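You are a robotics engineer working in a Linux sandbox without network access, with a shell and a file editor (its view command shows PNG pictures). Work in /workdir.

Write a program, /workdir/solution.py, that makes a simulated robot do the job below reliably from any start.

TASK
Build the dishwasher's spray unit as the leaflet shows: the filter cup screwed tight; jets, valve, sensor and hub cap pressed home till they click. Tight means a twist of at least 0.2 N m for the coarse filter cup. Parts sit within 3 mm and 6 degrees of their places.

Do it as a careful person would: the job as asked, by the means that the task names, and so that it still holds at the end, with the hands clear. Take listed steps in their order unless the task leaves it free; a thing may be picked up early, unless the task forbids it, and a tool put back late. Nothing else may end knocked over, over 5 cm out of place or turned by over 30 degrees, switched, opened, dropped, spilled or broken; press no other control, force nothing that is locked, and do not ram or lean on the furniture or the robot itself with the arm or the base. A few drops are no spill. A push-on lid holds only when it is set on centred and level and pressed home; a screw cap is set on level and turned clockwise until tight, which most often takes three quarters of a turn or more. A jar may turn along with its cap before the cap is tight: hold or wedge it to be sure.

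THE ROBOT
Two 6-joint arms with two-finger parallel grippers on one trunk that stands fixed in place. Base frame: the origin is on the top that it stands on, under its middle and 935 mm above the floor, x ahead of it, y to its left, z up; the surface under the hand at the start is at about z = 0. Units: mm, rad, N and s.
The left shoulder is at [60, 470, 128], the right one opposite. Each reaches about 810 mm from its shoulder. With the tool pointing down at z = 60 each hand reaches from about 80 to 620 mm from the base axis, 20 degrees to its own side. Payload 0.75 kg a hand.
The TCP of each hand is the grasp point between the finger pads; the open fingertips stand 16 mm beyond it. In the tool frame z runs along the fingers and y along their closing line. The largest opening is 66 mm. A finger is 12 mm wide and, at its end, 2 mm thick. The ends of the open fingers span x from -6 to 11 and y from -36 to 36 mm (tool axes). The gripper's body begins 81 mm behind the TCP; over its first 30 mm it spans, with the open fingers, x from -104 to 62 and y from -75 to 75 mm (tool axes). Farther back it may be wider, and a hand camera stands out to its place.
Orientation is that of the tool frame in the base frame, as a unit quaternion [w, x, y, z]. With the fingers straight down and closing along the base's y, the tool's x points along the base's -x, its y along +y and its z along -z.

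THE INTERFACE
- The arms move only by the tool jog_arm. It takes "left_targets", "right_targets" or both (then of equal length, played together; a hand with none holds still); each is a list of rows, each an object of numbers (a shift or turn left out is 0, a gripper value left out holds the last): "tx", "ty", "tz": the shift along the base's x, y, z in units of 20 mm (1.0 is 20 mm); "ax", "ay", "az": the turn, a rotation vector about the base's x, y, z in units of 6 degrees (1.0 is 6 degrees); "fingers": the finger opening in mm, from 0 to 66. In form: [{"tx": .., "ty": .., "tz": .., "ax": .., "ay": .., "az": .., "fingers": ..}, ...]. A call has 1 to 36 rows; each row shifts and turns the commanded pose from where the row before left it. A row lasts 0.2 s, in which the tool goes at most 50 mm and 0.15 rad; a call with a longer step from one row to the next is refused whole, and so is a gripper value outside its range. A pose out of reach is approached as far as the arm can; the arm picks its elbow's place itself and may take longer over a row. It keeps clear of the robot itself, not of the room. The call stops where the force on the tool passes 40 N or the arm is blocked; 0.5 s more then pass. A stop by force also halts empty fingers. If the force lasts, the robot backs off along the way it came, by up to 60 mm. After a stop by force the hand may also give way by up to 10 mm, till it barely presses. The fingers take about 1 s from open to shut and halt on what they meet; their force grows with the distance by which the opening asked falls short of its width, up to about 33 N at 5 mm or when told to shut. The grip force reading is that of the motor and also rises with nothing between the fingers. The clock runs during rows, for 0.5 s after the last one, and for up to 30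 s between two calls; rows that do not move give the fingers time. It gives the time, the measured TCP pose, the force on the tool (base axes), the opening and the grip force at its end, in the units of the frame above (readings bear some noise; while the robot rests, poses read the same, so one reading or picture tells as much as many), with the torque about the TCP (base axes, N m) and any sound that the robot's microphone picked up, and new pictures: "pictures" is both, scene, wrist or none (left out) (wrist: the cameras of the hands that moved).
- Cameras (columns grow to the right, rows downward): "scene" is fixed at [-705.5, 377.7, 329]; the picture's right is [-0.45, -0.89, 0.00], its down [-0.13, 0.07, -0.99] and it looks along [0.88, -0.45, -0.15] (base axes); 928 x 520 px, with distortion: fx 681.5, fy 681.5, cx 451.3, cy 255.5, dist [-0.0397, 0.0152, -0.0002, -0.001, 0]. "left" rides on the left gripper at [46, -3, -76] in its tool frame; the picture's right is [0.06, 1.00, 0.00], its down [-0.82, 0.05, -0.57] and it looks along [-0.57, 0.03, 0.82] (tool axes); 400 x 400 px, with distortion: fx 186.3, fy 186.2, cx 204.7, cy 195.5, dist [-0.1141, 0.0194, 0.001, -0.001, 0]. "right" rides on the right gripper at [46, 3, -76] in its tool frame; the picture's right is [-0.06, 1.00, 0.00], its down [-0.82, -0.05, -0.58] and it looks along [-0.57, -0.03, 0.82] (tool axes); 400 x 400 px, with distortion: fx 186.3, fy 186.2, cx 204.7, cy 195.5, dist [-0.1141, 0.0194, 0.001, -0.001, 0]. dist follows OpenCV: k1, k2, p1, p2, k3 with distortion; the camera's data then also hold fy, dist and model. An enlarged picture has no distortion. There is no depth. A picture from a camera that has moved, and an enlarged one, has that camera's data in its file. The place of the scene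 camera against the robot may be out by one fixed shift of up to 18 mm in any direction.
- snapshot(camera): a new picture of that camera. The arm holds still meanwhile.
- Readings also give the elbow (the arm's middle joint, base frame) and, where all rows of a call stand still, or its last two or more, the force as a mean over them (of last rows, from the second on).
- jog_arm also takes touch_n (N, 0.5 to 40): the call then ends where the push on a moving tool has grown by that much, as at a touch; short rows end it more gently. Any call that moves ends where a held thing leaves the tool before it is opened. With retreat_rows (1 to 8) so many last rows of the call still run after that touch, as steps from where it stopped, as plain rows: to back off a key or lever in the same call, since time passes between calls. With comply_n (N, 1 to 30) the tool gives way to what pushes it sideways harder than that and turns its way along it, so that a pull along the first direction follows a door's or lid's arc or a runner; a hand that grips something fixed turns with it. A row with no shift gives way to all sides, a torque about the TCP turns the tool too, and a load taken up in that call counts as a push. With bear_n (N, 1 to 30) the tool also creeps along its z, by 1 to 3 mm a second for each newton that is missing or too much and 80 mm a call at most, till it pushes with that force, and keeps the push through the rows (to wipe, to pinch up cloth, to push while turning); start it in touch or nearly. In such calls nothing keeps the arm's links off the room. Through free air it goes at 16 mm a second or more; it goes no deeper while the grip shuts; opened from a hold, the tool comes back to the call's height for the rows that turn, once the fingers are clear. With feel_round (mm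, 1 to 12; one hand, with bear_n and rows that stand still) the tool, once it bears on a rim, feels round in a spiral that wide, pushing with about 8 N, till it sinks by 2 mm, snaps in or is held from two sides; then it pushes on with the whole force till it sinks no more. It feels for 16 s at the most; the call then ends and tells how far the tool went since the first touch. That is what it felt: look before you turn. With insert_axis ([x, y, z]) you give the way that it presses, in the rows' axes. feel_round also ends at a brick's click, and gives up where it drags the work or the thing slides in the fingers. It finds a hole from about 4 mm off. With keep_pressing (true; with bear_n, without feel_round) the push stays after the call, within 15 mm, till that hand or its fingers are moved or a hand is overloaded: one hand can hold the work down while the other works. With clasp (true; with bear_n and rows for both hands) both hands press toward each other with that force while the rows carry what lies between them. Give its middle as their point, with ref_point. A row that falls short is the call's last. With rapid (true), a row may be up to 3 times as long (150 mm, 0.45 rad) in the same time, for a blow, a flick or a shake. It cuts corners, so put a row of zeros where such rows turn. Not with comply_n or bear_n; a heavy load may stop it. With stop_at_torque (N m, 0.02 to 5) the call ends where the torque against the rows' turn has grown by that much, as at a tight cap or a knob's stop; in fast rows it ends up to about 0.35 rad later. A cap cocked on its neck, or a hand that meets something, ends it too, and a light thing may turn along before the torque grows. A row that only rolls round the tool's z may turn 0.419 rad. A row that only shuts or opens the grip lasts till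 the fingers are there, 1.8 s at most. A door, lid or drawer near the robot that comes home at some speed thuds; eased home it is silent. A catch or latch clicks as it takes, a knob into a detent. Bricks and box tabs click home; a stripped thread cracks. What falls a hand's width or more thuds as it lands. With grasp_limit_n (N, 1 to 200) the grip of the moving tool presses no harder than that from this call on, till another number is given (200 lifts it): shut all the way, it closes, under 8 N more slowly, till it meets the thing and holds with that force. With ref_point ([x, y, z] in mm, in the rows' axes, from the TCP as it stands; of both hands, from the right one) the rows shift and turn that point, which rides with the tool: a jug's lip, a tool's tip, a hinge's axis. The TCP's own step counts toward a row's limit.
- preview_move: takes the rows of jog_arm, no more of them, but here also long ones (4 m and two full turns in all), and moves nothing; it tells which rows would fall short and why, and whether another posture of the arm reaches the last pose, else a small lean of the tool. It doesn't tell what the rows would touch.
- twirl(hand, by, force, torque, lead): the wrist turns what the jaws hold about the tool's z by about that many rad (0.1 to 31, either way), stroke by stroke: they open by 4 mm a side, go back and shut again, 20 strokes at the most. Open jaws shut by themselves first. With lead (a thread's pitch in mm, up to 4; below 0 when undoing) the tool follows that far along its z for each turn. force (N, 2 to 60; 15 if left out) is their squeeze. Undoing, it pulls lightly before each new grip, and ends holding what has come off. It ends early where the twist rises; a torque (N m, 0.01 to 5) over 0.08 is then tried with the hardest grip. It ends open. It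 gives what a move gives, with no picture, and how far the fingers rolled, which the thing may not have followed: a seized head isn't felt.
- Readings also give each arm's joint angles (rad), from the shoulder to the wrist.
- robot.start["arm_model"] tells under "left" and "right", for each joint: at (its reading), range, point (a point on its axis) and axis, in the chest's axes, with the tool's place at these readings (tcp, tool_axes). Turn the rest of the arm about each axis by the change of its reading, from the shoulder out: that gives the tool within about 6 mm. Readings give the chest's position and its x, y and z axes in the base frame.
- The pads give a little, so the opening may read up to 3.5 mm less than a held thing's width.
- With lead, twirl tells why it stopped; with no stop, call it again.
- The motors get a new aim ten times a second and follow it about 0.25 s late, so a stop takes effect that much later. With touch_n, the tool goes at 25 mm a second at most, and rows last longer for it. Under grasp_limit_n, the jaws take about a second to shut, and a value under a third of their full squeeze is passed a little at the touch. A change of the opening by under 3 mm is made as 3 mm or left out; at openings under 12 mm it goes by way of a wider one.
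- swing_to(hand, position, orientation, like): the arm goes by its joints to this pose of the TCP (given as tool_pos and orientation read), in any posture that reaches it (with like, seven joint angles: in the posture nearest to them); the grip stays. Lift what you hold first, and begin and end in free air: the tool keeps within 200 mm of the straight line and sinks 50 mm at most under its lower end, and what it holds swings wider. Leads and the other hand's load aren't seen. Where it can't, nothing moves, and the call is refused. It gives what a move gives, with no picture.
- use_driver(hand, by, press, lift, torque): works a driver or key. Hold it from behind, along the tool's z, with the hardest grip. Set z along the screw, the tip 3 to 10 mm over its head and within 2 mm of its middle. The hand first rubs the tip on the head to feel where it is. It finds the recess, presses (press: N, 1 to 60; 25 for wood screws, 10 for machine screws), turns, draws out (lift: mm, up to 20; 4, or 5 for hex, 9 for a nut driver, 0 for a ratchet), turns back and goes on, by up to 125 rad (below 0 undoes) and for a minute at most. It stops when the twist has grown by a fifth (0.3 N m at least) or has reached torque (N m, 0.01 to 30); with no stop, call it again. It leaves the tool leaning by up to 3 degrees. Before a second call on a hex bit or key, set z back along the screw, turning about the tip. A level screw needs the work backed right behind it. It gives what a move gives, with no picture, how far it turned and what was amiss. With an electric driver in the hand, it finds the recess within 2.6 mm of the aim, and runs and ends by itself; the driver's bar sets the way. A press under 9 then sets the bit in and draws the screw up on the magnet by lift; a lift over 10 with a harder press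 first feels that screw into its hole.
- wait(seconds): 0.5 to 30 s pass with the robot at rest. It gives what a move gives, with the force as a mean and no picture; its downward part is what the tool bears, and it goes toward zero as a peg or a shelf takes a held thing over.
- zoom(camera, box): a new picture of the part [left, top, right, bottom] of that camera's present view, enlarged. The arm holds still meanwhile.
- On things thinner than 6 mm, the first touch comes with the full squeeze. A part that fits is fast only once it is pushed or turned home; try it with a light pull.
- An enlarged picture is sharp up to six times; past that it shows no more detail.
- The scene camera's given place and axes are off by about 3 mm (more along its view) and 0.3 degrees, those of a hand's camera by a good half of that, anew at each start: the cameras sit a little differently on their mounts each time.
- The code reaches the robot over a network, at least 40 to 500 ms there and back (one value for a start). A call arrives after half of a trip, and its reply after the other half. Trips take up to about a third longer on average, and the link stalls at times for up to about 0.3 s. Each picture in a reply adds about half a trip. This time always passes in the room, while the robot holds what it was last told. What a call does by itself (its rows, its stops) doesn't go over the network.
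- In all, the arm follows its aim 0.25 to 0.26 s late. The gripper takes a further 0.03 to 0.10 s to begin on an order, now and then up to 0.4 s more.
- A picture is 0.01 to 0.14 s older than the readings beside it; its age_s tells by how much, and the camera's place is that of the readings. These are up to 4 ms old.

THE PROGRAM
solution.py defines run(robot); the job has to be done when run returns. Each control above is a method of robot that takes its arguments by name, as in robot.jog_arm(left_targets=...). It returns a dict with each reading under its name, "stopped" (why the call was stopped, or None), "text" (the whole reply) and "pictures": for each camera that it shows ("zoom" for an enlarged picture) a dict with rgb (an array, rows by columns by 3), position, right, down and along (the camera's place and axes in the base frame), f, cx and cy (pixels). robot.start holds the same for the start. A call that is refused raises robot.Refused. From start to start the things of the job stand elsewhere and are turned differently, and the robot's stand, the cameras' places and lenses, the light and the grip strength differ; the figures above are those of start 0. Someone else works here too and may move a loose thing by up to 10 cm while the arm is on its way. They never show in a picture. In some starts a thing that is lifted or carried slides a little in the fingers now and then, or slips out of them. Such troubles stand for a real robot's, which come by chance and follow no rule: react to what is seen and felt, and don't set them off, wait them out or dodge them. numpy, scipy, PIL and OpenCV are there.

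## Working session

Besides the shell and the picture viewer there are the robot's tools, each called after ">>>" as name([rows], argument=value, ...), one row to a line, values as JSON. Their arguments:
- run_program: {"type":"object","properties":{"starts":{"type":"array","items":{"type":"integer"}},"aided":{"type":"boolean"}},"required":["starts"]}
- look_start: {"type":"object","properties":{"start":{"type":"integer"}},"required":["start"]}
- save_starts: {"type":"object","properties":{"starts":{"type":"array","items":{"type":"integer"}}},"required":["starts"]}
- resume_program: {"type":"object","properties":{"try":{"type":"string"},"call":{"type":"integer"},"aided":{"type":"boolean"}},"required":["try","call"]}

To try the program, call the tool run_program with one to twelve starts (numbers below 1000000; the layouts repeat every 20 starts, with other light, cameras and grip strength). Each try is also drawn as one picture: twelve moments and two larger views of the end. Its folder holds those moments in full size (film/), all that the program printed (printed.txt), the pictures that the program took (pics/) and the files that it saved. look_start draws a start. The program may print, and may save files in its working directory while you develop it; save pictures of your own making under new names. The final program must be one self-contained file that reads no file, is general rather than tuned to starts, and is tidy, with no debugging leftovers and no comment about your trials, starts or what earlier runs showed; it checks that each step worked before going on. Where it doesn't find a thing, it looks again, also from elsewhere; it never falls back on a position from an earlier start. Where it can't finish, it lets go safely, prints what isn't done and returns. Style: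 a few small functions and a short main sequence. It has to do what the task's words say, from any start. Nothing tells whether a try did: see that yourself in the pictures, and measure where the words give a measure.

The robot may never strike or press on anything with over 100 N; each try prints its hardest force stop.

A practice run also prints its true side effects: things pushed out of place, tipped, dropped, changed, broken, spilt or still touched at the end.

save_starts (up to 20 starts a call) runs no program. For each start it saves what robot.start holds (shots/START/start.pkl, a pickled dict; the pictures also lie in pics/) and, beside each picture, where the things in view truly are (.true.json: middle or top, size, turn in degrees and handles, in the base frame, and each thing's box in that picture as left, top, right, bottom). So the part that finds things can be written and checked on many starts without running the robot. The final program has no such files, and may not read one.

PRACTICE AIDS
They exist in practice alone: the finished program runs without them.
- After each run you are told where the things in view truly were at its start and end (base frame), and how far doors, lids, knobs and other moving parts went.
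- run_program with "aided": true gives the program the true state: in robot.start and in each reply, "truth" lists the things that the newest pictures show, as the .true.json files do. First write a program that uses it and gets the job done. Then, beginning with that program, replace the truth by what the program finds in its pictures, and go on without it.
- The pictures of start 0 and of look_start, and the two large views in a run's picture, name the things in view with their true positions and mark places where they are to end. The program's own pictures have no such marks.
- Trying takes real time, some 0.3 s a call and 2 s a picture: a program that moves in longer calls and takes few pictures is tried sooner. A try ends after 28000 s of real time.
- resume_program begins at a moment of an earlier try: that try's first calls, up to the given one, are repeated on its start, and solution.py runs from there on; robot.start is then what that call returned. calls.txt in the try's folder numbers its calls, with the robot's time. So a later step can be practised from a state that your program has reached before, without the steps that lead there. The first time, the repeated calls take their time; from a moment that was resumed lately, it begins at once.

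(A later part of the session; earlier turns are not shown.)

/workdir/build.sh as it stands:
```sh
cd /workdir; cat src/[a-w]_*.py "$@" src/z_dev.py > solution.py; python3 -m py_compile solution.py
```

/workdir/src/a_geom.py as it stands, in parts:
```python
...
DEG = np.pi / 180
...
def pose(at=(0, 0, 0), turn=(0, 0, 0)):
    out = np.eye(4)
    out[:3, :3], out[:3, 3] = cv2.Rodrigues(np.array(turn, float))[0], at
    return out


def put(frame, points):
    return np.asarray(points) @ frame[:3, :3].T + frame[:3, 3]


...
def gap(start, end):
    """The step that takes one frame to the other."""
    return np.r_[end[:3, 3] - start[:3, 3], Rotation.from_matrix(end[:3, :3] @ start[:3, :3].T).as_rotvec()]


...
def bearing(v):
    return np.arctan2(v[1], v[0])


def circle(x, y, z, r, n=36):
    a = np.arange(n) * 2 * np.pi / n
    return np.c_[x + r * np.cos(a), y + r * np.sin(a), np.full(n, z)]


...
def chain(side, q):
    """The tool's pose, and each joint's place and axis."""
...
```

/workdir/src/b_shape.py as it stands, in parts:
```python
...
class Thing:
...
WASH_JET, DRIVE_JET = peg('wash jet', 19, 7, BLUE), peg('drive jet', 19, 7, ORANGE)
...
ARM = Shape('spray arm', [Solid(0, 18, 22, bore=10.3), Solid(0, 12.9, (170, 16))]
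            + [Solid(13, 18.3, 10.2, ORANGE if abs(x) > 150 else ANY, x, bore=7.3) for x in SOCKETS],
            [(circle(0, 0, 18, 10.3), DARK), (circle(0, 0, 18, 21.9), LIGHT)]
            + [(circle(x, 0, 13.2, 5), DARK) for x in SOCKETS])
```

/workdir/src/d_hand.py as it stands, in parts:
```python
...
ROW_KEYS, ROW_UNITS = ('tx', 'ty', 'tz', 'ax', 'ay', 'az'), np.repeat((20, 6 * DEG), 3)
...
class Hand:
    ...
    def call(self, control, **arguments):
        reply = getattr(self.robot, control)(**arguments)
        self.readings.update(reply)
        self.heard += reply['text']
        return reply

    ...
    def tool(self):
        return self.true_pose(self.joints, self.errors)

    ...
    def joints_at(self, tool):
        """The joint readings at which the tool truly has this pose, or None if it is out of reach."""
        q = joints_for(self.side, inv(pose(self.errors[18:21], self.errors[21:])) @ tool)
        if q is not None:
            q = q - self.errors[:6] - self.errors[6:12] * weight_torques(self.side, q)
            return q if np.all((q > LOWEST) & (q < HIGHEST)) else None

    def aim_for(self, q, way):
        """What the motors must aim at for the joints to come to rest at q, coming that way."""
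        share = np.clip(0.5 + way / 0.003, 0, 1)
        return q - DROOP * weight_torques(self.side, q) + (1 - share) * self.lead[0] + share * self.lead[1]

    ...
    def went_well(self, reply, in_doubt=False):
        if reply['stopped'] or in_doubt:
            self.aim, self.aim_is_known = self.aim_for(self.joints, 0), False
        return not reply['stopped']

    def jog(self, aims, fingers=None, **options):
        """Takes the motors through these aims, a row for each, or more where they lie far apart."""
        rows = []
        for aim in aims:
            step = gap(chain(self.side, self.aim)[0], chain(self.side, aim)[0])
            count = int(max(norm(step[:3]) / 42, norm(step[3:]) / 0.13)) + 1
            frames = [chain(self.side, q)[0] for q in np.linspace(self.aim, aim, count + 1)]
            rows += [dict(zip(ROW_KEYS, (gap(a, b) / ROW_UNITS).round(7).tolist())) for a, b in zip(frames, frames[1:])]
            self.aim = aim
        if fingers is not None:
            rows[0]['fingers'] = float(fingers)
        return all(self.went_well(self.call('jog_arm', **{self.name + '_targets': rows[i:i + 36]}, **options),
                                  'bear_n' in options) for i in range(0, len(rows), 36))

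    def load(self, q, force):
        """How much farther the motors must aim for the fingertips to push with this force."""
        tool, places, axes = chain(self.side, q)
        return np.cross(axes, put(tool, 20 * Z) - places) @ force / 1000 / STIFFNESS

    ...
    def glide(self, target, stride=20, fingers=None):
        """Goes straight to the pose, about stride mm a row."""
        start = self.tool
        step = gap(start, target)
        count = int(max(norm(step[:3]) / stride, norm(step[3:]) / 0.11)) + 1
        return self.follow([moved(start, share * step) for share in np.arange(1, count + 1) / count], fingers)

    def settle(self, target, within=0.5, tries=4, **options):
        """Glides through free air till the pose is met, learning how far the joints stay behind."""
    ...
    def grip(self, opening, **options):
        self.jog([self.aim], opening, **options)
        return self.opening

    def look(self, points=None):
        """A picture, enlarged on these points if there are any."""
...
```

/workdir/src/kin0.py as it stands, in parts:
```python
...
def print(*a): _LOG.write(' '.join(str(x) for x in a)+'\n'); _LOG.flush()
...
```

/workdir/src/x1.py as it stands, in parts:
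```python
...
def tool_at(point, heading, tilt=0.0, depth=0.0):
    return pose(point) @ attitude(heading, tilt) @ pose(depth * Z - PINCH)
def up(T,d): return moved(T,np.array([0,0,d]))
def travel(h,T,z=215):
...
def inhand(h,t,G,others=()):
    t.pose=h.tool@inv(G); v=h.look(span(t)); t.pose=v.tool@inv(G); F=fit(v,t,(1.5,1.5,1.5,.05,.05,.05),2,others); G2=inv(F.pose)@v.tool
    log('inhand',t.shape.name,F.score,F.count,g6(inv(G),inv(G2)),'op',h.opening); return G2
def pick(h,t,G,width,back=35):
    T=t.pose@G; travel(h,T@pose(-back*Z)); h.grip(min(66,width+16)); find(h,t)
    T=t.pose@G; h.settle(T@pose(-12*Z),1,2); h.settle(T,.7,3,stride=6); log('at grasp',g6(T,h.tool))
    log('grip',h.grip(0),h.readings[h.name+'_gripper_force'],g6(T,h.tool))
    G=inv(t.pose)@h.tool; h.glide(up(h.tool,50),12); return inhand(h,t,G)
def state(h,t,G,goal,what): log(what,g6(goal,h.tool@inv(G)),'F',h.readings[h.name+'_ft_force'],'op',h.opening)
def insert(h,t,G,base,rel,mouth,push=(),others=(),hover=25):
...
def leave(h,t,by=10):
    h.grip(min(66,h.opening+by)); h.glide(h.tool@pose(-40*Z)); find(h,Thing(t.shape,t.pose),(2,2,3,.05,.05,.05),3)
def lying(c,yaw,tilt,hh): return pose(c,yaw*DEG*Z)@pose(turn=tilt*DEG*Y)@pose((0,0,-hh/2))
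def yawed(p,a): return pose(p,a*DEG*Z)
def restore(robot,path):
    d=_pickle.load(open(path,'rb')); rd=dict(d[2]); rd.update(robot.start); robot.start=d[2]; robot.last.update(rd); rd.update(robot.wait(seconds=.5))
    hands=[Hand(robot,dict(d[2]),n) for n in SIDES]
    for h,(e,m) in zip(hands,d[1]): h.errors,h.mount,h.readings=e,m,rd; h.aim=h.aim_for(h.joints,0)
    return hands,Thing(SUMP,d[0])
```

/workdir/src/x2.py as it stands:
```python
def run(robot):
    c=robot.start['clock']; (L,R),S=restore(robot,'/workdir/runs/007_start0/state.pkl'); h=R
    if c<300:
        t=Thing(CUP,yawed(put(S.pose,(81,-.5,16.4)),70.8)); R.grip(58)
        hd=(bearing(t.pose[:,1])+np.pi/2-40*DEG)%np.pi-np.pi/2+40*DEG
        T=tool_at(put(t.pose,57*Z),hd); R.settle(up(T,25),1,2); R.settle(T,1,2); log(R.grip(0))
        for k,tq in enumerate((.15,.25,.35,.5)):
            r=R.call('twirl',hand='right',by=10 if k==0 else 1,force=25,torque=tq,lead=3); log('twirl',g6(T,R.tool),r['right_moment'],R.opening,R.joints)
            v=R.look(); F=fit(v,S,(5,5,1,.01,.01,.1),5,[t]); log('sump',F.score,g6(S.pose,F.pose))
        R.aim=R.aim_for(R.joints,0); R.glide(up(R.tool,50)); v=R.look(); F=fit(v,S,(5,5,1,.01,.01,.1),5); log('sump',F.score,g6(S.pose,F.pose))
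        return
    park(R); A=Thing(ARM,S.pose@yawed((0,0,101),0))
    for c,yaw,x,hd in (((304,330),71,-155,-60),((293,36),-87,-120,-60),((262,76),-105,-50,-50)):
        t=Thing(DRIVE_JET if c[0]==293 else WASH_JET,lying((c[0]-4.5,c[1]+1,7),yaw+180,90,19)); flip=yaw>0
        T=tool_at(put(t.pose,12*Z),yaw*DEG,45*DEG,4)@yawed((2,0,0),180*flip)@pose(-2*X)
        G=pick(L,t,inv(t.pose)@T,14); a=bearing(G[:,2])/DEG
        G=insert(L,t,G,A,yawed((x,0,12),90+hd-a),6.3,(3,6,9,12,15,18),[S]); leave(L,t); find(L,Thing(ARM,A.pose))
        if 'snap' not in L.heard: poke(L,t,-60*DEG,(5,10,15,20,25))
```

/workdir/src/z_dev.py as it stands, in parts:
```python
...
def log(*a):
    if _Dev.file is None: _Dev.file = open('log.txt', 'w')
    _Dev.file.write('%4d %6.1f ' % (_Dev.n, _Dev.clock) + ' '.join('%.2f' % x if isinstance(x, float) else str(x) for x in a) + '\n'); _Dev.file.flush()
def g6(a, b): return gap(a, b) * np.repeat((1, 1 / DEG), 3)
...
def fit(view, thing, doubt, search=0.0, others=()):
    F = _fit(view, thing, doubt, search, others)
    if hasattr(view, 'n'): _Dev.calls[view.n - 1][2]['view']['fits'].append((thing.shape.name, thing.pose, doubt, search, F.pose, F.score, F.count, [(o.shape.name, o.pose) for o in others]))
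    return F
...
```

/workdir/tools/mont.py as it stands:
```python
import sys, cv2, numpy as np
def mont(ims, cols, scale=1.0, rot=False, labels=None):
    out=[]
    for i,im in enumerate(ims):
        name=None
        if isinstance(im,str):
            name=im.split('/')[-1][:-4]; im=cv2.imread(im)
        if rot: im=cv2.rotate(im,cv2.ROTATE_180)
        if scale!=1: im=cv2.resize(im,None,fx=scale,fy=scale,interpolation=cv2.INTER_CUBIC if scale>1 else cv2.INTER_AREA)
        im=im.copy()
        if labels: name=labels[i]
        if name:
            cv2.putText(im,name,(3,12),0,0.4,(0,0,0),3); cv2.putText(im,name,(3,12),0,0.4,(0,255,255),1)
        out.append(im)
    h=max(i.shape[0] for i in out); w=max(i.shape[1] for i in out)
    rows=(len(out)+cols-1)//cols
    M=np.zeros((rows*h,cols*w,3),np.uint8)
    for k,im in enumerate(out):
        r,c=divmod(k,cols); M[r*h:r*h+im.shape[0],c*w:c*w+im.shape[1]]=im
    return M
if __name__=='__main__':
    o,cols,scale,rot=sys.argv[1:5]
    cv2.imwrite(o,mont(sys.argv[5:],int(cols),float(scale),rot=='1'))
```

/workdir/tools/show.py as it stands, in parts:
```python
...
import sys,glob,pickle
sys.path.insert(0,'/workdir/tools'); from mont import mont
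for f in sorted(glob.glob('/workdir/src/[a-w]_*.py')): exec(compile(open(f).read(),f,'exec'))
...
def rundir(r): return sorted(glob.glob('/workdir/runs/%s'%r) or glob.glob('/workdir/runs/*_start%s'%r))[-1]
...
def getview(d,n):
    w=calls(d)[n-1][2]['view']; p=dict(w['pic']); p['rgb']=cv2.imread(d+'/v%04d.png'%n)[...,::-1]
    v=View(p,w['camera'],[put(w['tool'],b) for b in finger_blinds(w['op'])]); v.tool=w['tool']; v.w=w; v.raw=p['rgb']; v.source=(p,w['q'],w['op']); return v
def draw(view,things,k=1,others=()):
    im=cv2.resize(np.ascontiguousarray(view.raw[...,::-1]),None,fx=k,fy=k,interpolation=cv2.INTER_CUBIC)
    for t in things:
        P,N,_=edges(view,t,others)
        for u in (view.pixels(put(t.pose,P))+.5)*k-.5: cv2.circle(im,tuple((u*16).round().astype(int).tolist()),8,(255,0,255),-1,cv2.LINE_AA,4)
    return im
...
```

```bash
cd /workdir && ./lg 014 500; ./lg 015 300; python3 tools/show.py k=0.5 014*: 1-300 015*: 1-300
```

```text
/workdir/runs/014_start0
 7 254.5 42.80
 8 322.4 * twirl the twist at the wrist rose to the torque asked for fingers rolled: 1.676 | strokes: 3 | stopped: the twist at the wrist rose to the torque asked for
 8 322.4 twirl [ -1.3 -1.5 -14.1 0.5 0.2 -18.9] [0.05, 0.04, -0.06] 66.00 [0.9 0.2 1.9 0. 1.1 1.5]
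 9 322.4 sump 0.76 [ 0.6 0.1 0.4 -0. 0.1 0.1]
 10 328.8 * twirl fingers rolled: 0.995 | strokes: 1
 10 328.8 twirl [ -2.1 -1.3 -14.4 0.1 0.5 -75.5] [0.03, -0.06, 0.03] 66.00 [0.9 0.2 1.9 0. 1.1 2.5]
 11 328.8 sump 0.78 [-0.3 0.5 -0.2 0. -0. 1.3]
 12 341.5 * twirl fingers rolled: 0.995 | strokes: 1
 12 341.5 twirl [ -1.2 1. -14.8 0.8 0.6 -77.4] [-0.07, 0.01, 0.03] 66.00 [0.9 0.2 1.9 0. 1.1 2.5]
 13 341.5 sump 0.73 [ 0.3 0.7 -0.1 0.1 0.3 0.5]
 14 354.4 * twirl fingers rolled: 0.995 | strokes: 1
 14 354.4 twirl [ -1.8 0.3 -15.2 0.5 0.3 -79.6] [0.04, -0.11, 0.06] 66.00 [0.9 0.2 1.9 0. 1.1 2.6]
 15 354.4 sump 0.74 [-0.1 0.1 -0.3 0.3 0.2 1.2]
 17 356.5 sump 0.64 [ 0.3 -0.7 0.3 -0. 0. 0. ]
 17 356.5 END real 106 cpu 1
/workdir/runs/015_start0
 7 458.4 find wash jet 0.96 77 [ 1.3 -1.1 0.5 -0.1 0.1 -0.4]
 9 462.0 at grasp [-0.4 0.4 0.2 -0.1 -0. 0.1]
 10 463.0 grip 12.40 33.90 [-0.6 0.3 0.2 -0.1 0. 0.2]
 12 465.3 inhand wash jet 0.98 33 [-1.4 -0.1 -0.6 0.5 -0.2 -0.4] op 12.40
 16 472.0 inhand wash jet 0.94 34 [-0.6 0.1 0.6 0.1 -2.6 -0.1] op 12.40
 17 472.0 base 0.38 77 [ 1.3 1. 2. -0. 0. 0.1]
 18 472.0 find spray arm 0.38 185 [-0.4 0.7 0.8 -0.1 0. 0. ]
 20 475.7 above [-0. -0.8 10.2 -0.2 -0. 0.3] F [-0.7, 0.0, 0.3] op 12.40
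 21 477.8 in [ 1.2 -0.1 3. 0. -0.2 -0. ] F [0.9, -0.8, -0.5] op 12.40
 23 479.1 push 3 [0.3 0.8 2.1 0.3 0.2 0.1] F [-0.3, -1.0, 1.2] op 12.40
 24 480.1 push 6 [-1.4 4.2 -2.1 1.4 1. 0.3] F [-0.5, -0.2, 0.9] op 12.40
 25 481.2 * jog_arm heard: pop
 25 481.2 push 9 [-3.4 6.9 -6.9 2.5 1.6 0.4] F [0.9, -1.3, 4.2] op 12.40
 26 482.2 push 12 [-6.2 8.7 -9.1 3.3 2.1 0.2] F [0.2, -2.0, 8.6] op 12.40
 27 483.3 push 15 [ -8. 8.9 -10.2 3.6 2.4 0.3] F [2.8, -5.2, 11.4] op 12.70
 28 484.4 push 18 [-10.6 9.4 -11.7 4. 2.8 0.2] F [2.4, -7.3, 14.4] op 12.70
 30 485.5 end [-10.5 9.2 -9.2 3.7 2.7 0.1] F [-1.5, 0.7, 2.9] op 12.70
 31 486.8 * jog_arm heard: thud
 33 488.7 find wash jet 0.02 76 [-1.6 -0.3 -2.1 0.1 -0.5 0. ]
 34 488.7 find spray arm 0.13 82 [-2.6 2.1 -1.6 -0.6 0.2 0.5]
 43 503.0 poke 5 [ 0.2 -1.4 2.8 -0.2 -0.3 -0.1] [-0.2, -2.0, 1.5]
 44 504.1 poke 10 [-0.7 -0.3 -1.3 0.2 -0. -0.1] [0.6, -1.0, 1.5]
 45 505.1 poke 15 [ -1.6 2.1 -11.9 1.6 0.7 -0.1] [0.7, 0.3, 1.7]
 46 506.2 poke 20 [ -3. 5.3 -25.8 3.3 1.6 -0.1] [0.9, -1.5, 3.5]
 47 507.3 poke 25 [ -4.5 4.8 -32.2 3.8 1.9 -0.3] [0.8, -3.4, 15.8]
 51 511.2 find wash jet 0.03 80 [-1. -1.1 0.3 0.4 -0.6 0.1]
 56 518.3 find drive jet 0.94 80 [ 0.5 -1.2 0.5 1.1 0.1 0.3]
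 60 524.9 at grasp [ 4.5 2.1 0.7 -0.1 -0.1 0.6]
 61 526.0 grip 12.70 32.20 [ 4.7 2.1 1.2 -0.2 -0. 0.8]
 63 528.2 inhand drive jet 0.21 43 [-1.2 2.2 -1.1 0.7 -0.4 0.7] op 12.70
 64 530.8 Traceback (most recent call last):
 File "solution.py", line 679, in run
 try: _run(_Spy(robot))
 ~~~~^^^^^^^^^^^^^
 File "solution.py", line 634, in run
 G=insert(L,t,G,A,yawed((x,0,12),90+hd-a),6.3,(3,6,9,12,15,18),[S]); leave(L,t); find(L,Thing(ARM,A.pose))
 File "solution.py", line 587, in insert
 travel(h,up(base.pose@rel@G,mouth+hover),max(215,(base.pose@rel@G)[2,3]+mouth+hover)); G=inhand(h,t,G); t.pose=h.tool@inv(G); b=Thing(base.shape,base.pose)
 ~~~~~~^^^^^^^^^^^^^^^^^^^^^^^^^^^^^^^^^^^^^^^^^^^^^^^^^^^^^^^^^^^^^^^^^^^^^^^^^^^^^^^
 File "solution.py", line 555, in travel
 h.swing(q)
 ~~~~~~~^^^
 File "solution.py", line 426, in swing
 self.aim = self.aim_for(q, q - self.joints)
 ~~^~~~~~~~~~~~~
TypeError: unsupported operand type(s) for -: 'NoneType' and 'float'

 64 530.8 END real 140 cpu 1
```

View /workdir/tmp/a.png

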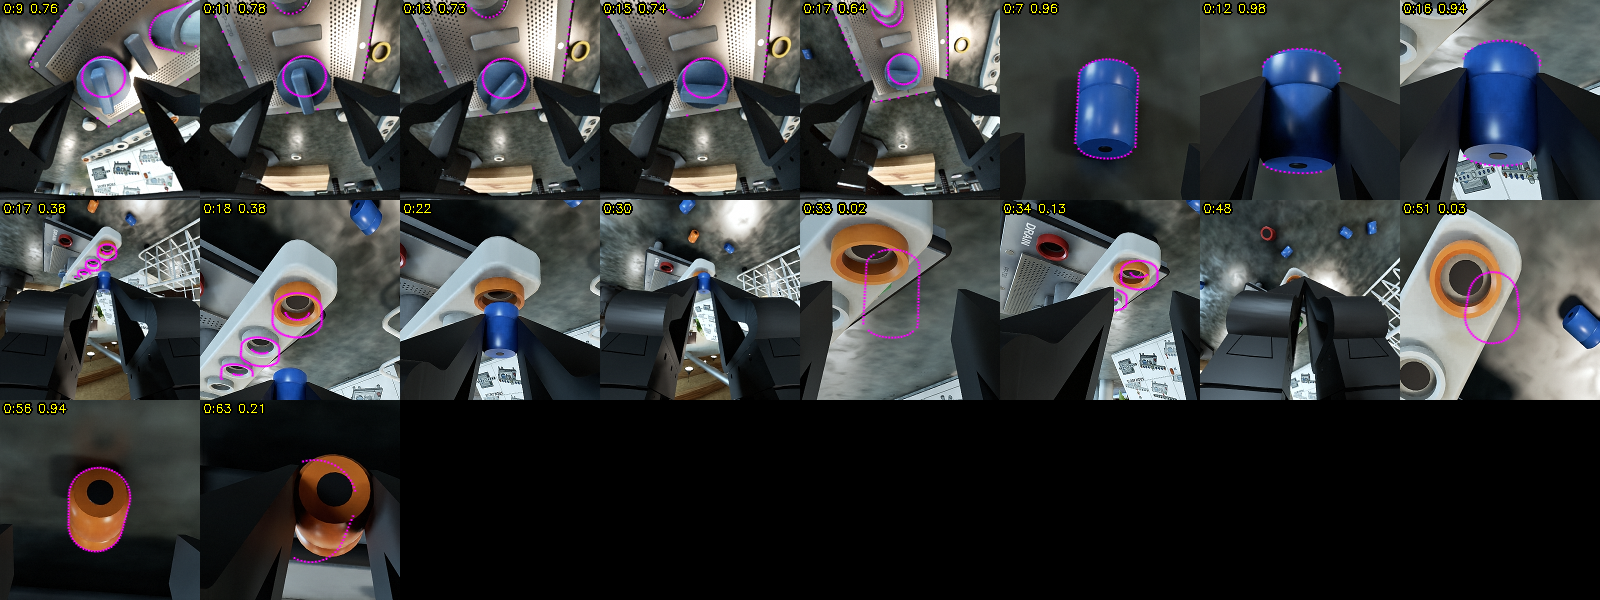

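```bash
cd /workdir
cat > tmp/s5.py <<'EOF'
import sys; sys.path.insert(0,'/workdir/tools')
from show import *
S=pickle.load(open('/workdir/runs/007_start0/state.pkl','rb'))[0]; A=S@pose((0,0,101)); ims=[]
for r,n in (('013_start0',137),('013_start0',193),('015_start0',17),('015_start0',18)):
    v=getview(rundir(r),n); F=fit(v,Thing(ARM,A),(2,2,2,.03,.03,.05),10); F=fit(v,Thing(ARM,F.pose),(2,2,2,.03,.03,.05))
    print(n,F.score,gap(np.eye(4),inv(A)@F.pose)*np.repeat((1,1/DEG),3)); ims.append(draw(v,[Thing(ARM,F.pose)],2))
cv2.imwrite('tmp/a.png',mont(ims,2))
EOF
python3 tmp/s5.py; ls runs/00[1-6]*/ | grep -i leaf | head; ls tmp | head -50
```

```text
137 0.7307531465327176 [-0.09  0.55  0.39  0.29 -0.12  0.01]
193 0.657069368001371 [ 0.16  0.34 -0.97  0.09  0.11  0.02]
17 0.7680636086763012 [ 1.   -0.6  -1.01 -0.59 -1.48 -0.83]
18 0.866232472494013 [ 0.45  0.12 -0.84 -0.42 -1.33 -0.51]
z108leaf.png
z109leaf.png
z110leaf.png
a.png
b.png
cal1.pkl
cal3.pkl
geo2.pkl
s3.py
s4.py
s5.py
```

View /workdir/tmp/a.png

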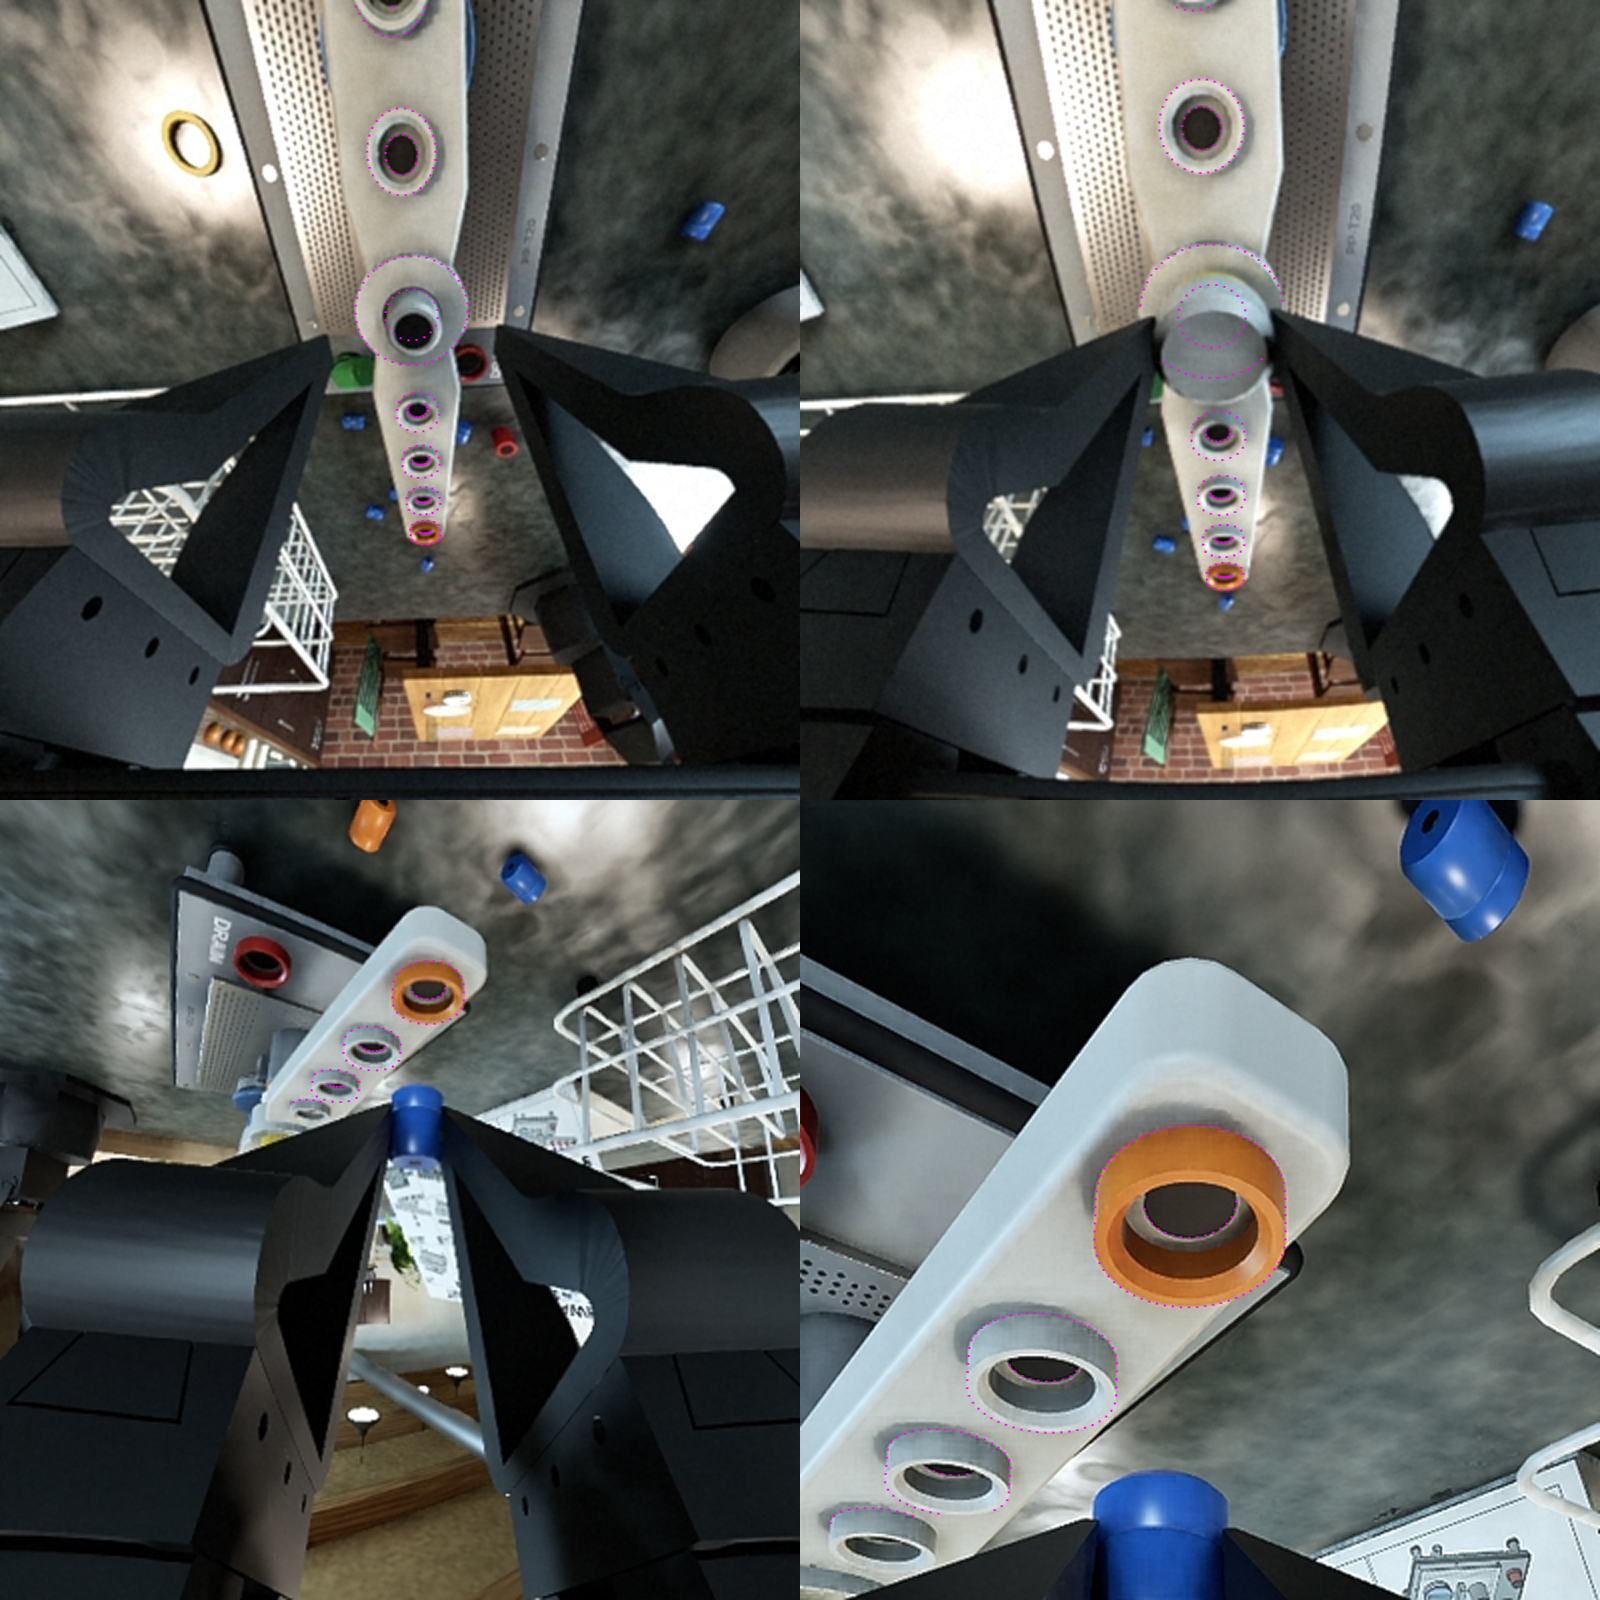

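```bash
cd /workdir && python3 tools/mont.py tmp/a.png 3 1.4 1 runs/00*/z108leaf.png runs/00*/z109leaf.png runs/00*/z110leaf.png; ls runs/00*/z1*leaf.png; ls runs/001*/ runs/002*/ | head -40
```

```text
runs/004_start0/z108leaf.png
runs/004_start0/z109leaf.png
runs/004_start0/z110leaf.png
runs/002_start0/:
calls.txt
film
film.png
pics
printed.txt
solution.pyls: cannot access 'runs/001*/': No such file or directory
```

View /workdir/tmp/a.png

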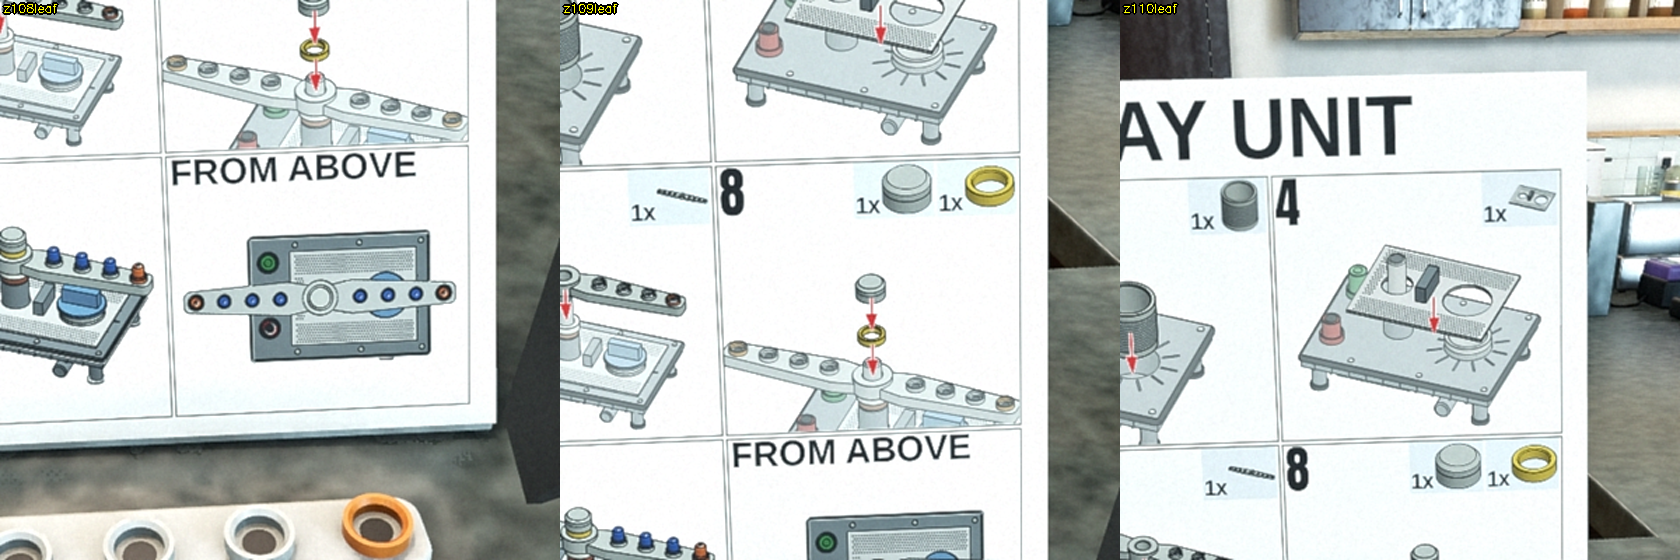

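```bash
cd /workdir && python3 - <<'EOF'
s=open('src/d_hand.py').read()
a=s.index("    def jog(self"); b=s.index("    def load(self")
s=s[:a]+'''    def rows(self, aims):
        """The rows that take the motors through these aims: one for each, or more where they lie far apart."""
        rows = []
        for aim in aims:
            step = gap(chain(self.side, self.aim)[0], chain(self.side, aim)[0])
            count = int(max(norm(step[:3]) / 42, norm(step[3:]) / 0.13)) + 1
            frames = [chain(self.side, q)[0] for q in np.linspace(self.aim, aim, count + 1)]
            rows += [dict(zip(ROW_KEYS, (gap(a, b) / ROW_UNITS).round(7).tolist())) for a, b in zip(frames, frames[1:])]
            self.aim = aim
        return rows

    def jog(self, aims, fingers=None, **options):
        rows = self.rows(aims)
        if fingers is not None:
            rows[0]['fingers'] = float(fingers)
        return all(self.went_well(self.call('jog_arm', **{self.name + '_targets': rows[i:i + 36]}, **options))
                   for i in range(0, len(rows), 36))

'''+s[b:]
open('src/d_hand.py','w').write(s)
EOF
cat > src/x2.py <<'EOF'
def both(*jobs):
    rows={}
    for h,T,f in jobs:
        q=h.joints_at(T); rows[h.name+'_targets']=h.rows(np.linspace(h.aim,h.aim_for(q,0)+h.load(q,-f*Z),4)[1:])
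    h.call('jog_arm',**rows); return h.readings['text']
def run(robot):
    (L,R),S=restore(robot,'/workdir/runs/007_start0/state.pkl'); h=L
    A0=S.pose@yawed((0,0,100.5),0); A=Thing(ARM,A0); D=(1,1,1,.03,.03,.05)
    def arm(h,w,pts=None,o=()):
        v=h.look(pts); F=fit(v,A,D,8,o); F=fit(v,Thing(ARM,F.pose),D,0,o); A.pose=F.pose; log('arm',w,F.score,g6(np.eye(4),inv(A0)@A.pose))
    arm(R,'first'); B=tool_at(put(A0,(155,0,13)),np.pi/2); R.settle(up(B,50),2,1); R.grip(0); arm(R,'B over')
    for c,yaw,x in (((331,164),7,-50),((365,199),-37,-120),((366,53),-7,-155)):
        t=Thing(WASH_JET,lying((c[0]-3,c[1],7),yaw+180,90,19))
        G=pick(L,t,inv(t.pose)@tool_at(put(t.pose,13*Z),yaw*DEG,45*DEG,4),14); a=bearing(G[:,2])/DEG
        rel=yawed((x,0,13),90-50-a); travel(h,up(A0@rel@G,30)); G=inhand(h,t,G); t.pose=h.tool@inv(G); arm(h,'hover',None,[t])
        R.settle(up(B,10),1,3); R.glide(B,3); log('B',g6(B,R.tool)); arm(h,'held',None,[t]); arm(h,'zoom',put(A.pose@rel,circle(0,0,5,45)),[t]); goal=A.pose@rel
        h.settle(up(goal@G,9),.8,3); state(h,t,G,goal,'above'); h.glide(up(goal@G,3),2); state(h,t,G,goal,'in'); h.look(put(goal,circle(0,0,5,20)))
        T=h.tool
        for p in (3,6,9,12,15,18,21,24):
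            txt=both((L,T,p),(R,B,p*abs(x)/155)); state(h,t,G,goal,'push %d'%p); log('      B',g6(B,R.tool),R.readings['right_ft_force'])
            if 'snap' in txt: break
        h.look(put(goal,circle(0,0,5,20))); both((L,L.tool,0),(R,R.tool,0)); t.pose=goal; leave(L,t); R.glide(up(B,30)); arm(h,'after')
EOF
bash build.sh src/x1.py src/x2.py
```

```text
(no output)
```

>>> resume_program(try="013_start0", call=347, aided=true)

```text
start 0: the program crashed; ended at 599 s after 108 calls; force stops 3, the hardest at 48 N; side effects: none; picture: runs/016_start0/film.png
truly, at the start (base frame, mm): dishwasher sump middle [299.0, -115.0, 67.0], turned -90.0 degrees; fine filter tube middle [248.0, -315.0, 23.0], turned -54.0 degrees; flat strainer middle [395.0, -461.0, 10.0], turned -94.0 degrees; hub seal middle [365.0, 116.0, 4.0], turned 113.0 degrees; bearing ring middle [234.0, -484.0, 5.0], turned -91.0 degrees; bare spray arm middle [502.0, -278.0, 9.0], turned -89.0 degrees; thrust ring middle [425.0, -157.0, 4.0], turned -156.0 degrees; drain check valve middle [221.0, 86.0, 12.0], turned -88.0 degrees; water sensor middle [265.0, 218.0, 10.0], turned 98.0 degrees; coarse filter cup middle [248.0, -417.0, 26.0], turned -49.0 degrees; wash jet middle [304.0, 330.0, 7.0], turned 71.0 degrees; wash jet middle [366.0, 53.0, 7.0], turned -7.0 degrees; drive jet middle [293.0, 36.0, 7.0], turned -87.0 degrees; wash jet middle [365.0, 199.0, 7.0], turned -37.0 degrees; wash jet middle [262.0, 76.0, 7.0], turned -105.0 degrees; wash jet middle [331.0, 164.0, 7.0], turned 7.0 degrees
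truly, at the end (base frame, mm): dishwasher sump middle [299.0, -115.0, 67.0], turned -90.0 degrees; fine filter tube middle [302.0, -173.0, 35.0], turned -50.0 degrees; flat strainer middle [304.0, -131.0, 55.0], turned -90.0 degrees; hub seal middle [303.0, -90.0, 86.0], turned 114.0 degrees; bearing ring middle [303.0, -91.0, 95.0], turned -52.0 degrees; bare spray arm middle [303.0, -90.0, 109.0], turned -97.0 degrees; thrust ring middle [303.0, -91.0, 122.0], turned -72.0 degrees; drain check valve middle [221.0, 86.0, 12.0], turned -88.0 degrees; water sensor middle [344.0, -30.0, 61.0], turned 105.0 degrees; coarse filter cup middle [303.0, -172.0, 51.0], turned -113.0 degrees; wash jet middle [112.0, -98.0, 7.0], turned 74.0 degrees; wash jet middle [304.0, 330.0, 7.0], turned 71.0 degrees; wash jet middle [366.0, 53.0, 7.0], turned -7.0 degrees; drive jet middle [293.0, 36.0, 7.0], turned -87.0 degrees; wash jet middle [317.0, 29.0, 121.0], turned 121.0 degrees; wash jet middle [262.0, 76.0, 7.0], turned -105.0 degrees
Traceback (most recent call last):
  File "solution.py", line 687, in run
    try: _run(_Spy(robot))
         ~~~~^^^^^^^^^^^^^
  File "solution.py", line 638, in run
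    h.settle(up(goal@G,9),.8,3); state(h,t,G,goal,'above'); h.glide(up(goal@G,3),2); state(h,t,G,goal,'in'); h.look(put(goal,circle(0,0,5,20)))
    ~~~~~~~~^^^^^^^^^^^^^^^^^^^
  File "solution.py", line 483, in settle
    if not self.glide(target, **options):
           ~~~~~~~~~~^^^^^^^^^^^^^^^^^^^
  File "solution.py", line 676, in _glide2
    b = self.joints; lead = self.lead.copy(); r = _glide(self, target, *a, **k)
                                                  ~~~~~~^^^^^^^^^^^^^^^^^^^^^^^
  File "solution.py", line 477, in glide
    return self.follow([moved(start, share * step) for share in np.arange(1, count + 1) / count], fingers)
           ~~~~~~~~~~~^^^^^^^^^^^^^^^^^^^^^^^^^^^^^^^^^^^^^^^^^^^^^^^^^^^^^^^^^^^^^^^^^^^^^^^^^^^^^^^^^^^^
  File "solution.py", line 467, in follow
    raise Trouble('out of reach')
<run_path>.Trouble: out of reach
```

```bash
cd /workdir && ./lg 016 300; python3 tools/show.py k=0.5 016*: 1-300
```

```text
/workdir/runs/016_start0
 2 449.7 arm first 0.55 [-0.6 0. 1.6 0.3 0.1 -0.4]
 5 454.3 arm B over 0.56 [-0.8 -0.1 -1.6 -0.9 -0.9 -0.3]
 9 460.5 find wash jet 0.92 80 [-0.5 0.5 0.4 -0.2 1.1 0.2]
 13 467.2 at grasp [ 0.5 0.4 0.6 0.1 -0.1 -0.1]
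 14 468.4 grip 12.40 33.40 [ 0.4 -0. 0.5 -0. -0.1 -0.1]
 16 470.7 inhand wash jet 0.92 35 [-0. 0.8 -0.2 -0.8 -0.4 -0.8] op 12.40
 20 479.3 inhand wash jet 0.91 36 [ 0.2 0. -0.2 0.7 -0.6 0.5] op 12.40
 21 479.3 arm hover 0.65 [ 0.4 0. -1. -0.2 -1.1 -0.3]
 24 485.1 B [ 0.3 -0.5 -2.6 -0.3 0.4 -0. ]
 25 485.1 arm held 0.37 [ 1.8 -0. 0.8 0. -2.2 -0.3]
 26 485.1 arm zoom 0.48 [ 0.7 -0.4 0.4 -0.7 0.1 0.1]
 29 490.4 above [ 0.2 -0.1 9.1 0. -0.1 -0.1] F [-0.4, 0.0, -0.3] op 12.40
 30 492.5 in [ 0.4 0.6 2.7 0.2 -0.1 0. ] F [-0.2, 0.1, 0.2] op 12.40
 32 493.9 push 3 [ 0.6 1. 2.5 0.2 -0. 0.4] F [-1.4, -0.3, 0.3] op 12.40
 32 493.9 B [ 0.7 0.1 -1.7 -0.1 0.2 -0. ] [2.1, 1.4, 0.0]
 33 495.2 push 6 [-1.6 1.3 1.1 0.4 0.2 0.3] F [0.0, -2.9, 3.7] op 12.40
 33 495.2 B [ 1.4 0.3 -2. -0.1 0. 0. ] [2.1, 1.4, 0.8]
 34 496.5 push 9 [-1.5 1.4 -0.7 0.7 0.1 0.1] F [2.0, -4.6, 4.1] op 12.40
 34 496.5 B [ 0.4 0.1 -1.6 -0.2 0.2 0. ] [0.3, 0.5, 1.0]
 35 497.7 push 12 [-1.5 1.3 -0.9 0.8 0.1 -0.1] F [1.8, -7.1, 8.7] op 12.40
 35 497.7 B [ 0.3 0.1 -1.5 -0.1 0.2 0. ] [0.7, 0.2, 3.0]
 36 498.9 push 15 [-1.8 1.4 -1.2 0.9 0.1 -0. ] F [0.8, -5.7, 11.1] op 12.40
 36 498.9 B [ 0.8 0.1 -1.4 -0.1 0.1 -0. ] [1.8, 1.5, 5.9]
 37 500.2 push 18 [-2. 1. -1.3 0.9 -0. -0.2] F [3.6, -9.8, 14.0] op 12.40
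 37 500.2 B [ 0.8 0.1 -1.3 -0.1 0.1 -0. ] [0.4, 1.6, 4.1]
 38 501.6 push 21 [-2.1 1. -1.5 0.9 0.2 -0.1] F [2.8, -8.6, 15.8] op 12.40
 38 501.6 B [ 0.8 0.2 -1.1 -0.1 0.1 -0. ] [1.9, 0.6, 5.6]
 39 502.9 push 24 [-2.2 1.3 -2.2 1.1 -0.1 -0.1] F [4.6, -10.5, 17.7] op 12.40
 39 502.9 B [ 0.8 0.2 -1.1 -0.1 0.1 -0. ] [1.3, 1.4, 5.6]
 44 507.3 find wash jet 0.87 80 [ 1. -0.4 0.1 -4. -3. -0.1]
 46 509.2 arm after 0.58 [ 0.3 -0.2 -0.4 -0. 0.3 0.2]
 51 518.2 find wash jet 0.93 80 [-1. 0.2 0.4 0.5 0.8 0.3]
 56 526.3 at grasp [ 0.1 -0.9 0.7 0. -0.2 -0.2]
 57 527.6 grip 12.40 33.20 [-0.6 -1.6 0.7 -0.1 -0.1 -0.6]
 59 529.9 inhand wash jet 0.95 34 [-0.3 -1. -0.2 -0.2 -0.1 -0.5] op 12.40
 63 538.2 inhand wash jet 0.93 34 [ 0.1 -0. -0.1 0.6 -0.5 0.6] op 12.40
 64 538.2 arm hover 0.48 [ 1.2 0.5 -1.3 0.6 0. 0. ]
 68 545.7 B [ 0.2 -0.1 -2.3 -0.2 0.2 0.1]
 69 545.7 arm held 0.52 [ 1.3 0.7 -1.6 1.3 0.7 0.2]
 70 545.7 arm zoom 0.76 [ 0.6 -0.3 -0.4 -0.2 0.9 0.2]
 72 549.5 above [-0.4 -0. 8.6 0.1 -0. -0.1] F [0.1, -0.5, -0.3] op 12.40
 73 551.3 in [ 0. 1. 2.7 0.1 -0.1 0.2] F [-0.3, 0.1, -0.4] op 12.40
 75 552.9 push 3 [-0.2 0.9 2.5 0.1 0.1 0.3] F [0.6, -2.4, 1.2] op 12.40
 75 552.9 B [ 0.4 -0.4 -2. -0.2 0.1 0.1] [1.4, 1.1, 0.7]
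 76 554.1 push 6 [-1.5 1.1 1.5 0.2 0.1 0.4] F [1.7, -3.4, 2.3] op 12.40
 76 554.1 B [-0.3 -0.2 -2.1 -0.2 0.3 0.1] [0.6, 0.6, 1.3]
 77 555.4 push 9 [-2.3 1.3 -0.2 0.6 0.2 0.2] F [1.3, -6.2, 2.1] op 12.40
 77 555.4 B [ 0.4 -0.1 -2.1 -0.1 0.1 0. ] [1.9, 1.5, 3.3]
 78 556.6 push 12 [-2.3 1.3 -0.5 0.6 0.2 0.2] F [1.4, -6.9, 7.9] op 12.40
 78 556.6 B [ 0.5 -0.1 -2. -0.1 0.1 0. ] [2.1, 1.6, 7.8]
 79 557.9 push 15 [-3.4 1.1 -0.8 0.7 0.3 0.1] F [1.7, -5.6, 9.6] op 12.40
 79 557.9 B [ 1.2 -0.1 -2.2 -0.2 -0.1 0.1] [3.2, 1.5, 9.4]
 80 559.2 push 18 [-3.2 1.2 -1. 0.8 0.1 0.1] F [2.0, -5.6, 13.2] op 12.40
 80 559.2 B [ 1. 0. -2.3 -0.1 -0. 0.1] [1.6, -0.2, 14.0]
 81 560.4 * jog_arm heard: snap
 81 560.4 push 21 [-3.8 1.1 -1.5 0.8 0.4 0.1] F [3.2, -9.8, 14.5] op 12.40
 81 560.4 B [ 1.4 -0.1 -3.2 -0.3 -0.1 0.1] [1.9, 1.5, 13.1]
 86 564.8 find wash jet 0.90 80 [-1.4 -1.1 0.6 -5.3 -3.8 0. ]
 88 566.6 arm after 0.42 [ 0.3 -0.2 -0.6 -0.5 0.2 0.7]
 91 574.5 * jog_arm stopped in row 7 (left hand): the force on the tool passed its limit at 48 N (the readings are from after the stop); the commanded pose is now the measured one heard: pop | stops so far: 1, the hardest at 48 N | stopped in row 7 (left hand): the force on the tool passed its 
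 92 576.5 * jog_arm stops so far: 1, the hardest at 48 N
 93 576.5 find wash jet 0.01 73 [1.9 1. 0.4 0. 0. 0. ]
 94 578.6 * jog_arm stopped in row 5 (left hand): the force on the tool passed its limit at 46 N (the readings are from after the stop); the commanded pose is now the measured one stops so far: 2, the hardest at 48 N | stopped in row 5 (left hand): the force on the tool passed its limit at 46 N
 95 581.6 * jog_arm stopped in row 11 (left hand): the force on the tool passed its limit at 40 N (the readings are from after the stop); the commanded pose is now the measured one stops so far: 3, the hardest at 48 N | stopped in row 11 (left hand): the force on the tool passed its limit at 40
 95 581.6 at grasp [12.1 -5.8 95.4 -8.8 -5.8 2. ]
 96 582.9 * jog_arm stops so far: 3, the hardest at 48 N
 96 582.9 grip 0.00 23.10 [ 7.3 -10.7 97.4 -9.1 -5.7 0.9]
 97 585.1 * jog_arm stops so far: 3, the hardest at 48 N
 98 585.1 inhand wash jet 0.03 54 [-1. -0.5 0.3 -0.2 0.3 -0.2] op 0.00
 99 587.0 * jog_arm stops so far: 3, the hardest at 48 N
 100 591.1 * swing_to stops so far: 3, the hardest at 48 N
 101 592.7 * jog_arm stops so far: 3, the hardest at 48 N
 102 592.7 inhand wash jet 0.31 54 [-0.2 3. -0.8 0. -0.2 0.1] op 0.00
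 103 592.7 arm hover 0.21 [ 0.2 0.7 -1. -1.7 -0.2 -2.9]
 104 594.8 * jog_arm stops so far: 3, the hardest at 48 N
 105 596.2 * jog_arm stops so far: 3, the hardest at 48 N
 106 598.4 * jog_arm stops so far: 3, the hardest at 48 N
 106 598.4 B [-0.4 -1.6 -3.2 -0.6 0.6 -0.2]
 107 598.4 arm held 0.88 [ 0.4 0.1 -1.3 -1.5 -0.4 -6.6]
 108 598.4 arm zoom 0.91 [ 1.4 -0.2 -0.9 -0.8 -1. -6.9]
 108 598.4 Traceback (most recent call last):
 File "solution.py", line 687, in run
 try: _run(_Spy(robot))
 ~~~~^^^^^^^^^^^^^
 File "solution.py", line 638, in run
 h.settle(up(goal@G,9),.8,3); state(h,t,G,goal,'above'); h.glide(up(goal@G,3),2); state(h,t,G,goal,'in'); h.look(put(goal,circle(0,0,5,20)))
 ~~~~~~~~^^^^^^^^^^^^^^^^^^^
 File "solution.py", line 483, in settle
 if not self.glide(target, **options):
 ~~~~~~~~~~^^^^^^^^^^^^^^^^^^^
 File "solution.py", line 676, in _glide2
 b = self.joints; lead = self.lead.copy(); r = _glide(self, target, *a, **k)
 ~~~~~~^^^^^^^^^^^^^^^^^^^^^^^
 File "solution.py", line 477, in glide
 return self.follow([moved(start, share * step) for share in np.arange(1, count + 1) / count], fingers)
 ~~~~~~~~~~~^^^^^^^^^^^^^^^^^^^^^^^^^^^^^^^^^^^^^^^^^^^^^^^^^^^^^^^^^^^^^^^^^^^^^^^^^^^^^^^^^^^^
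 File "solution.py", line 467, in follow
 raise Trouble('out of reach')
<run_path>.Trouble: out of reach

 108 598.4 END real 309 cpu 3
```

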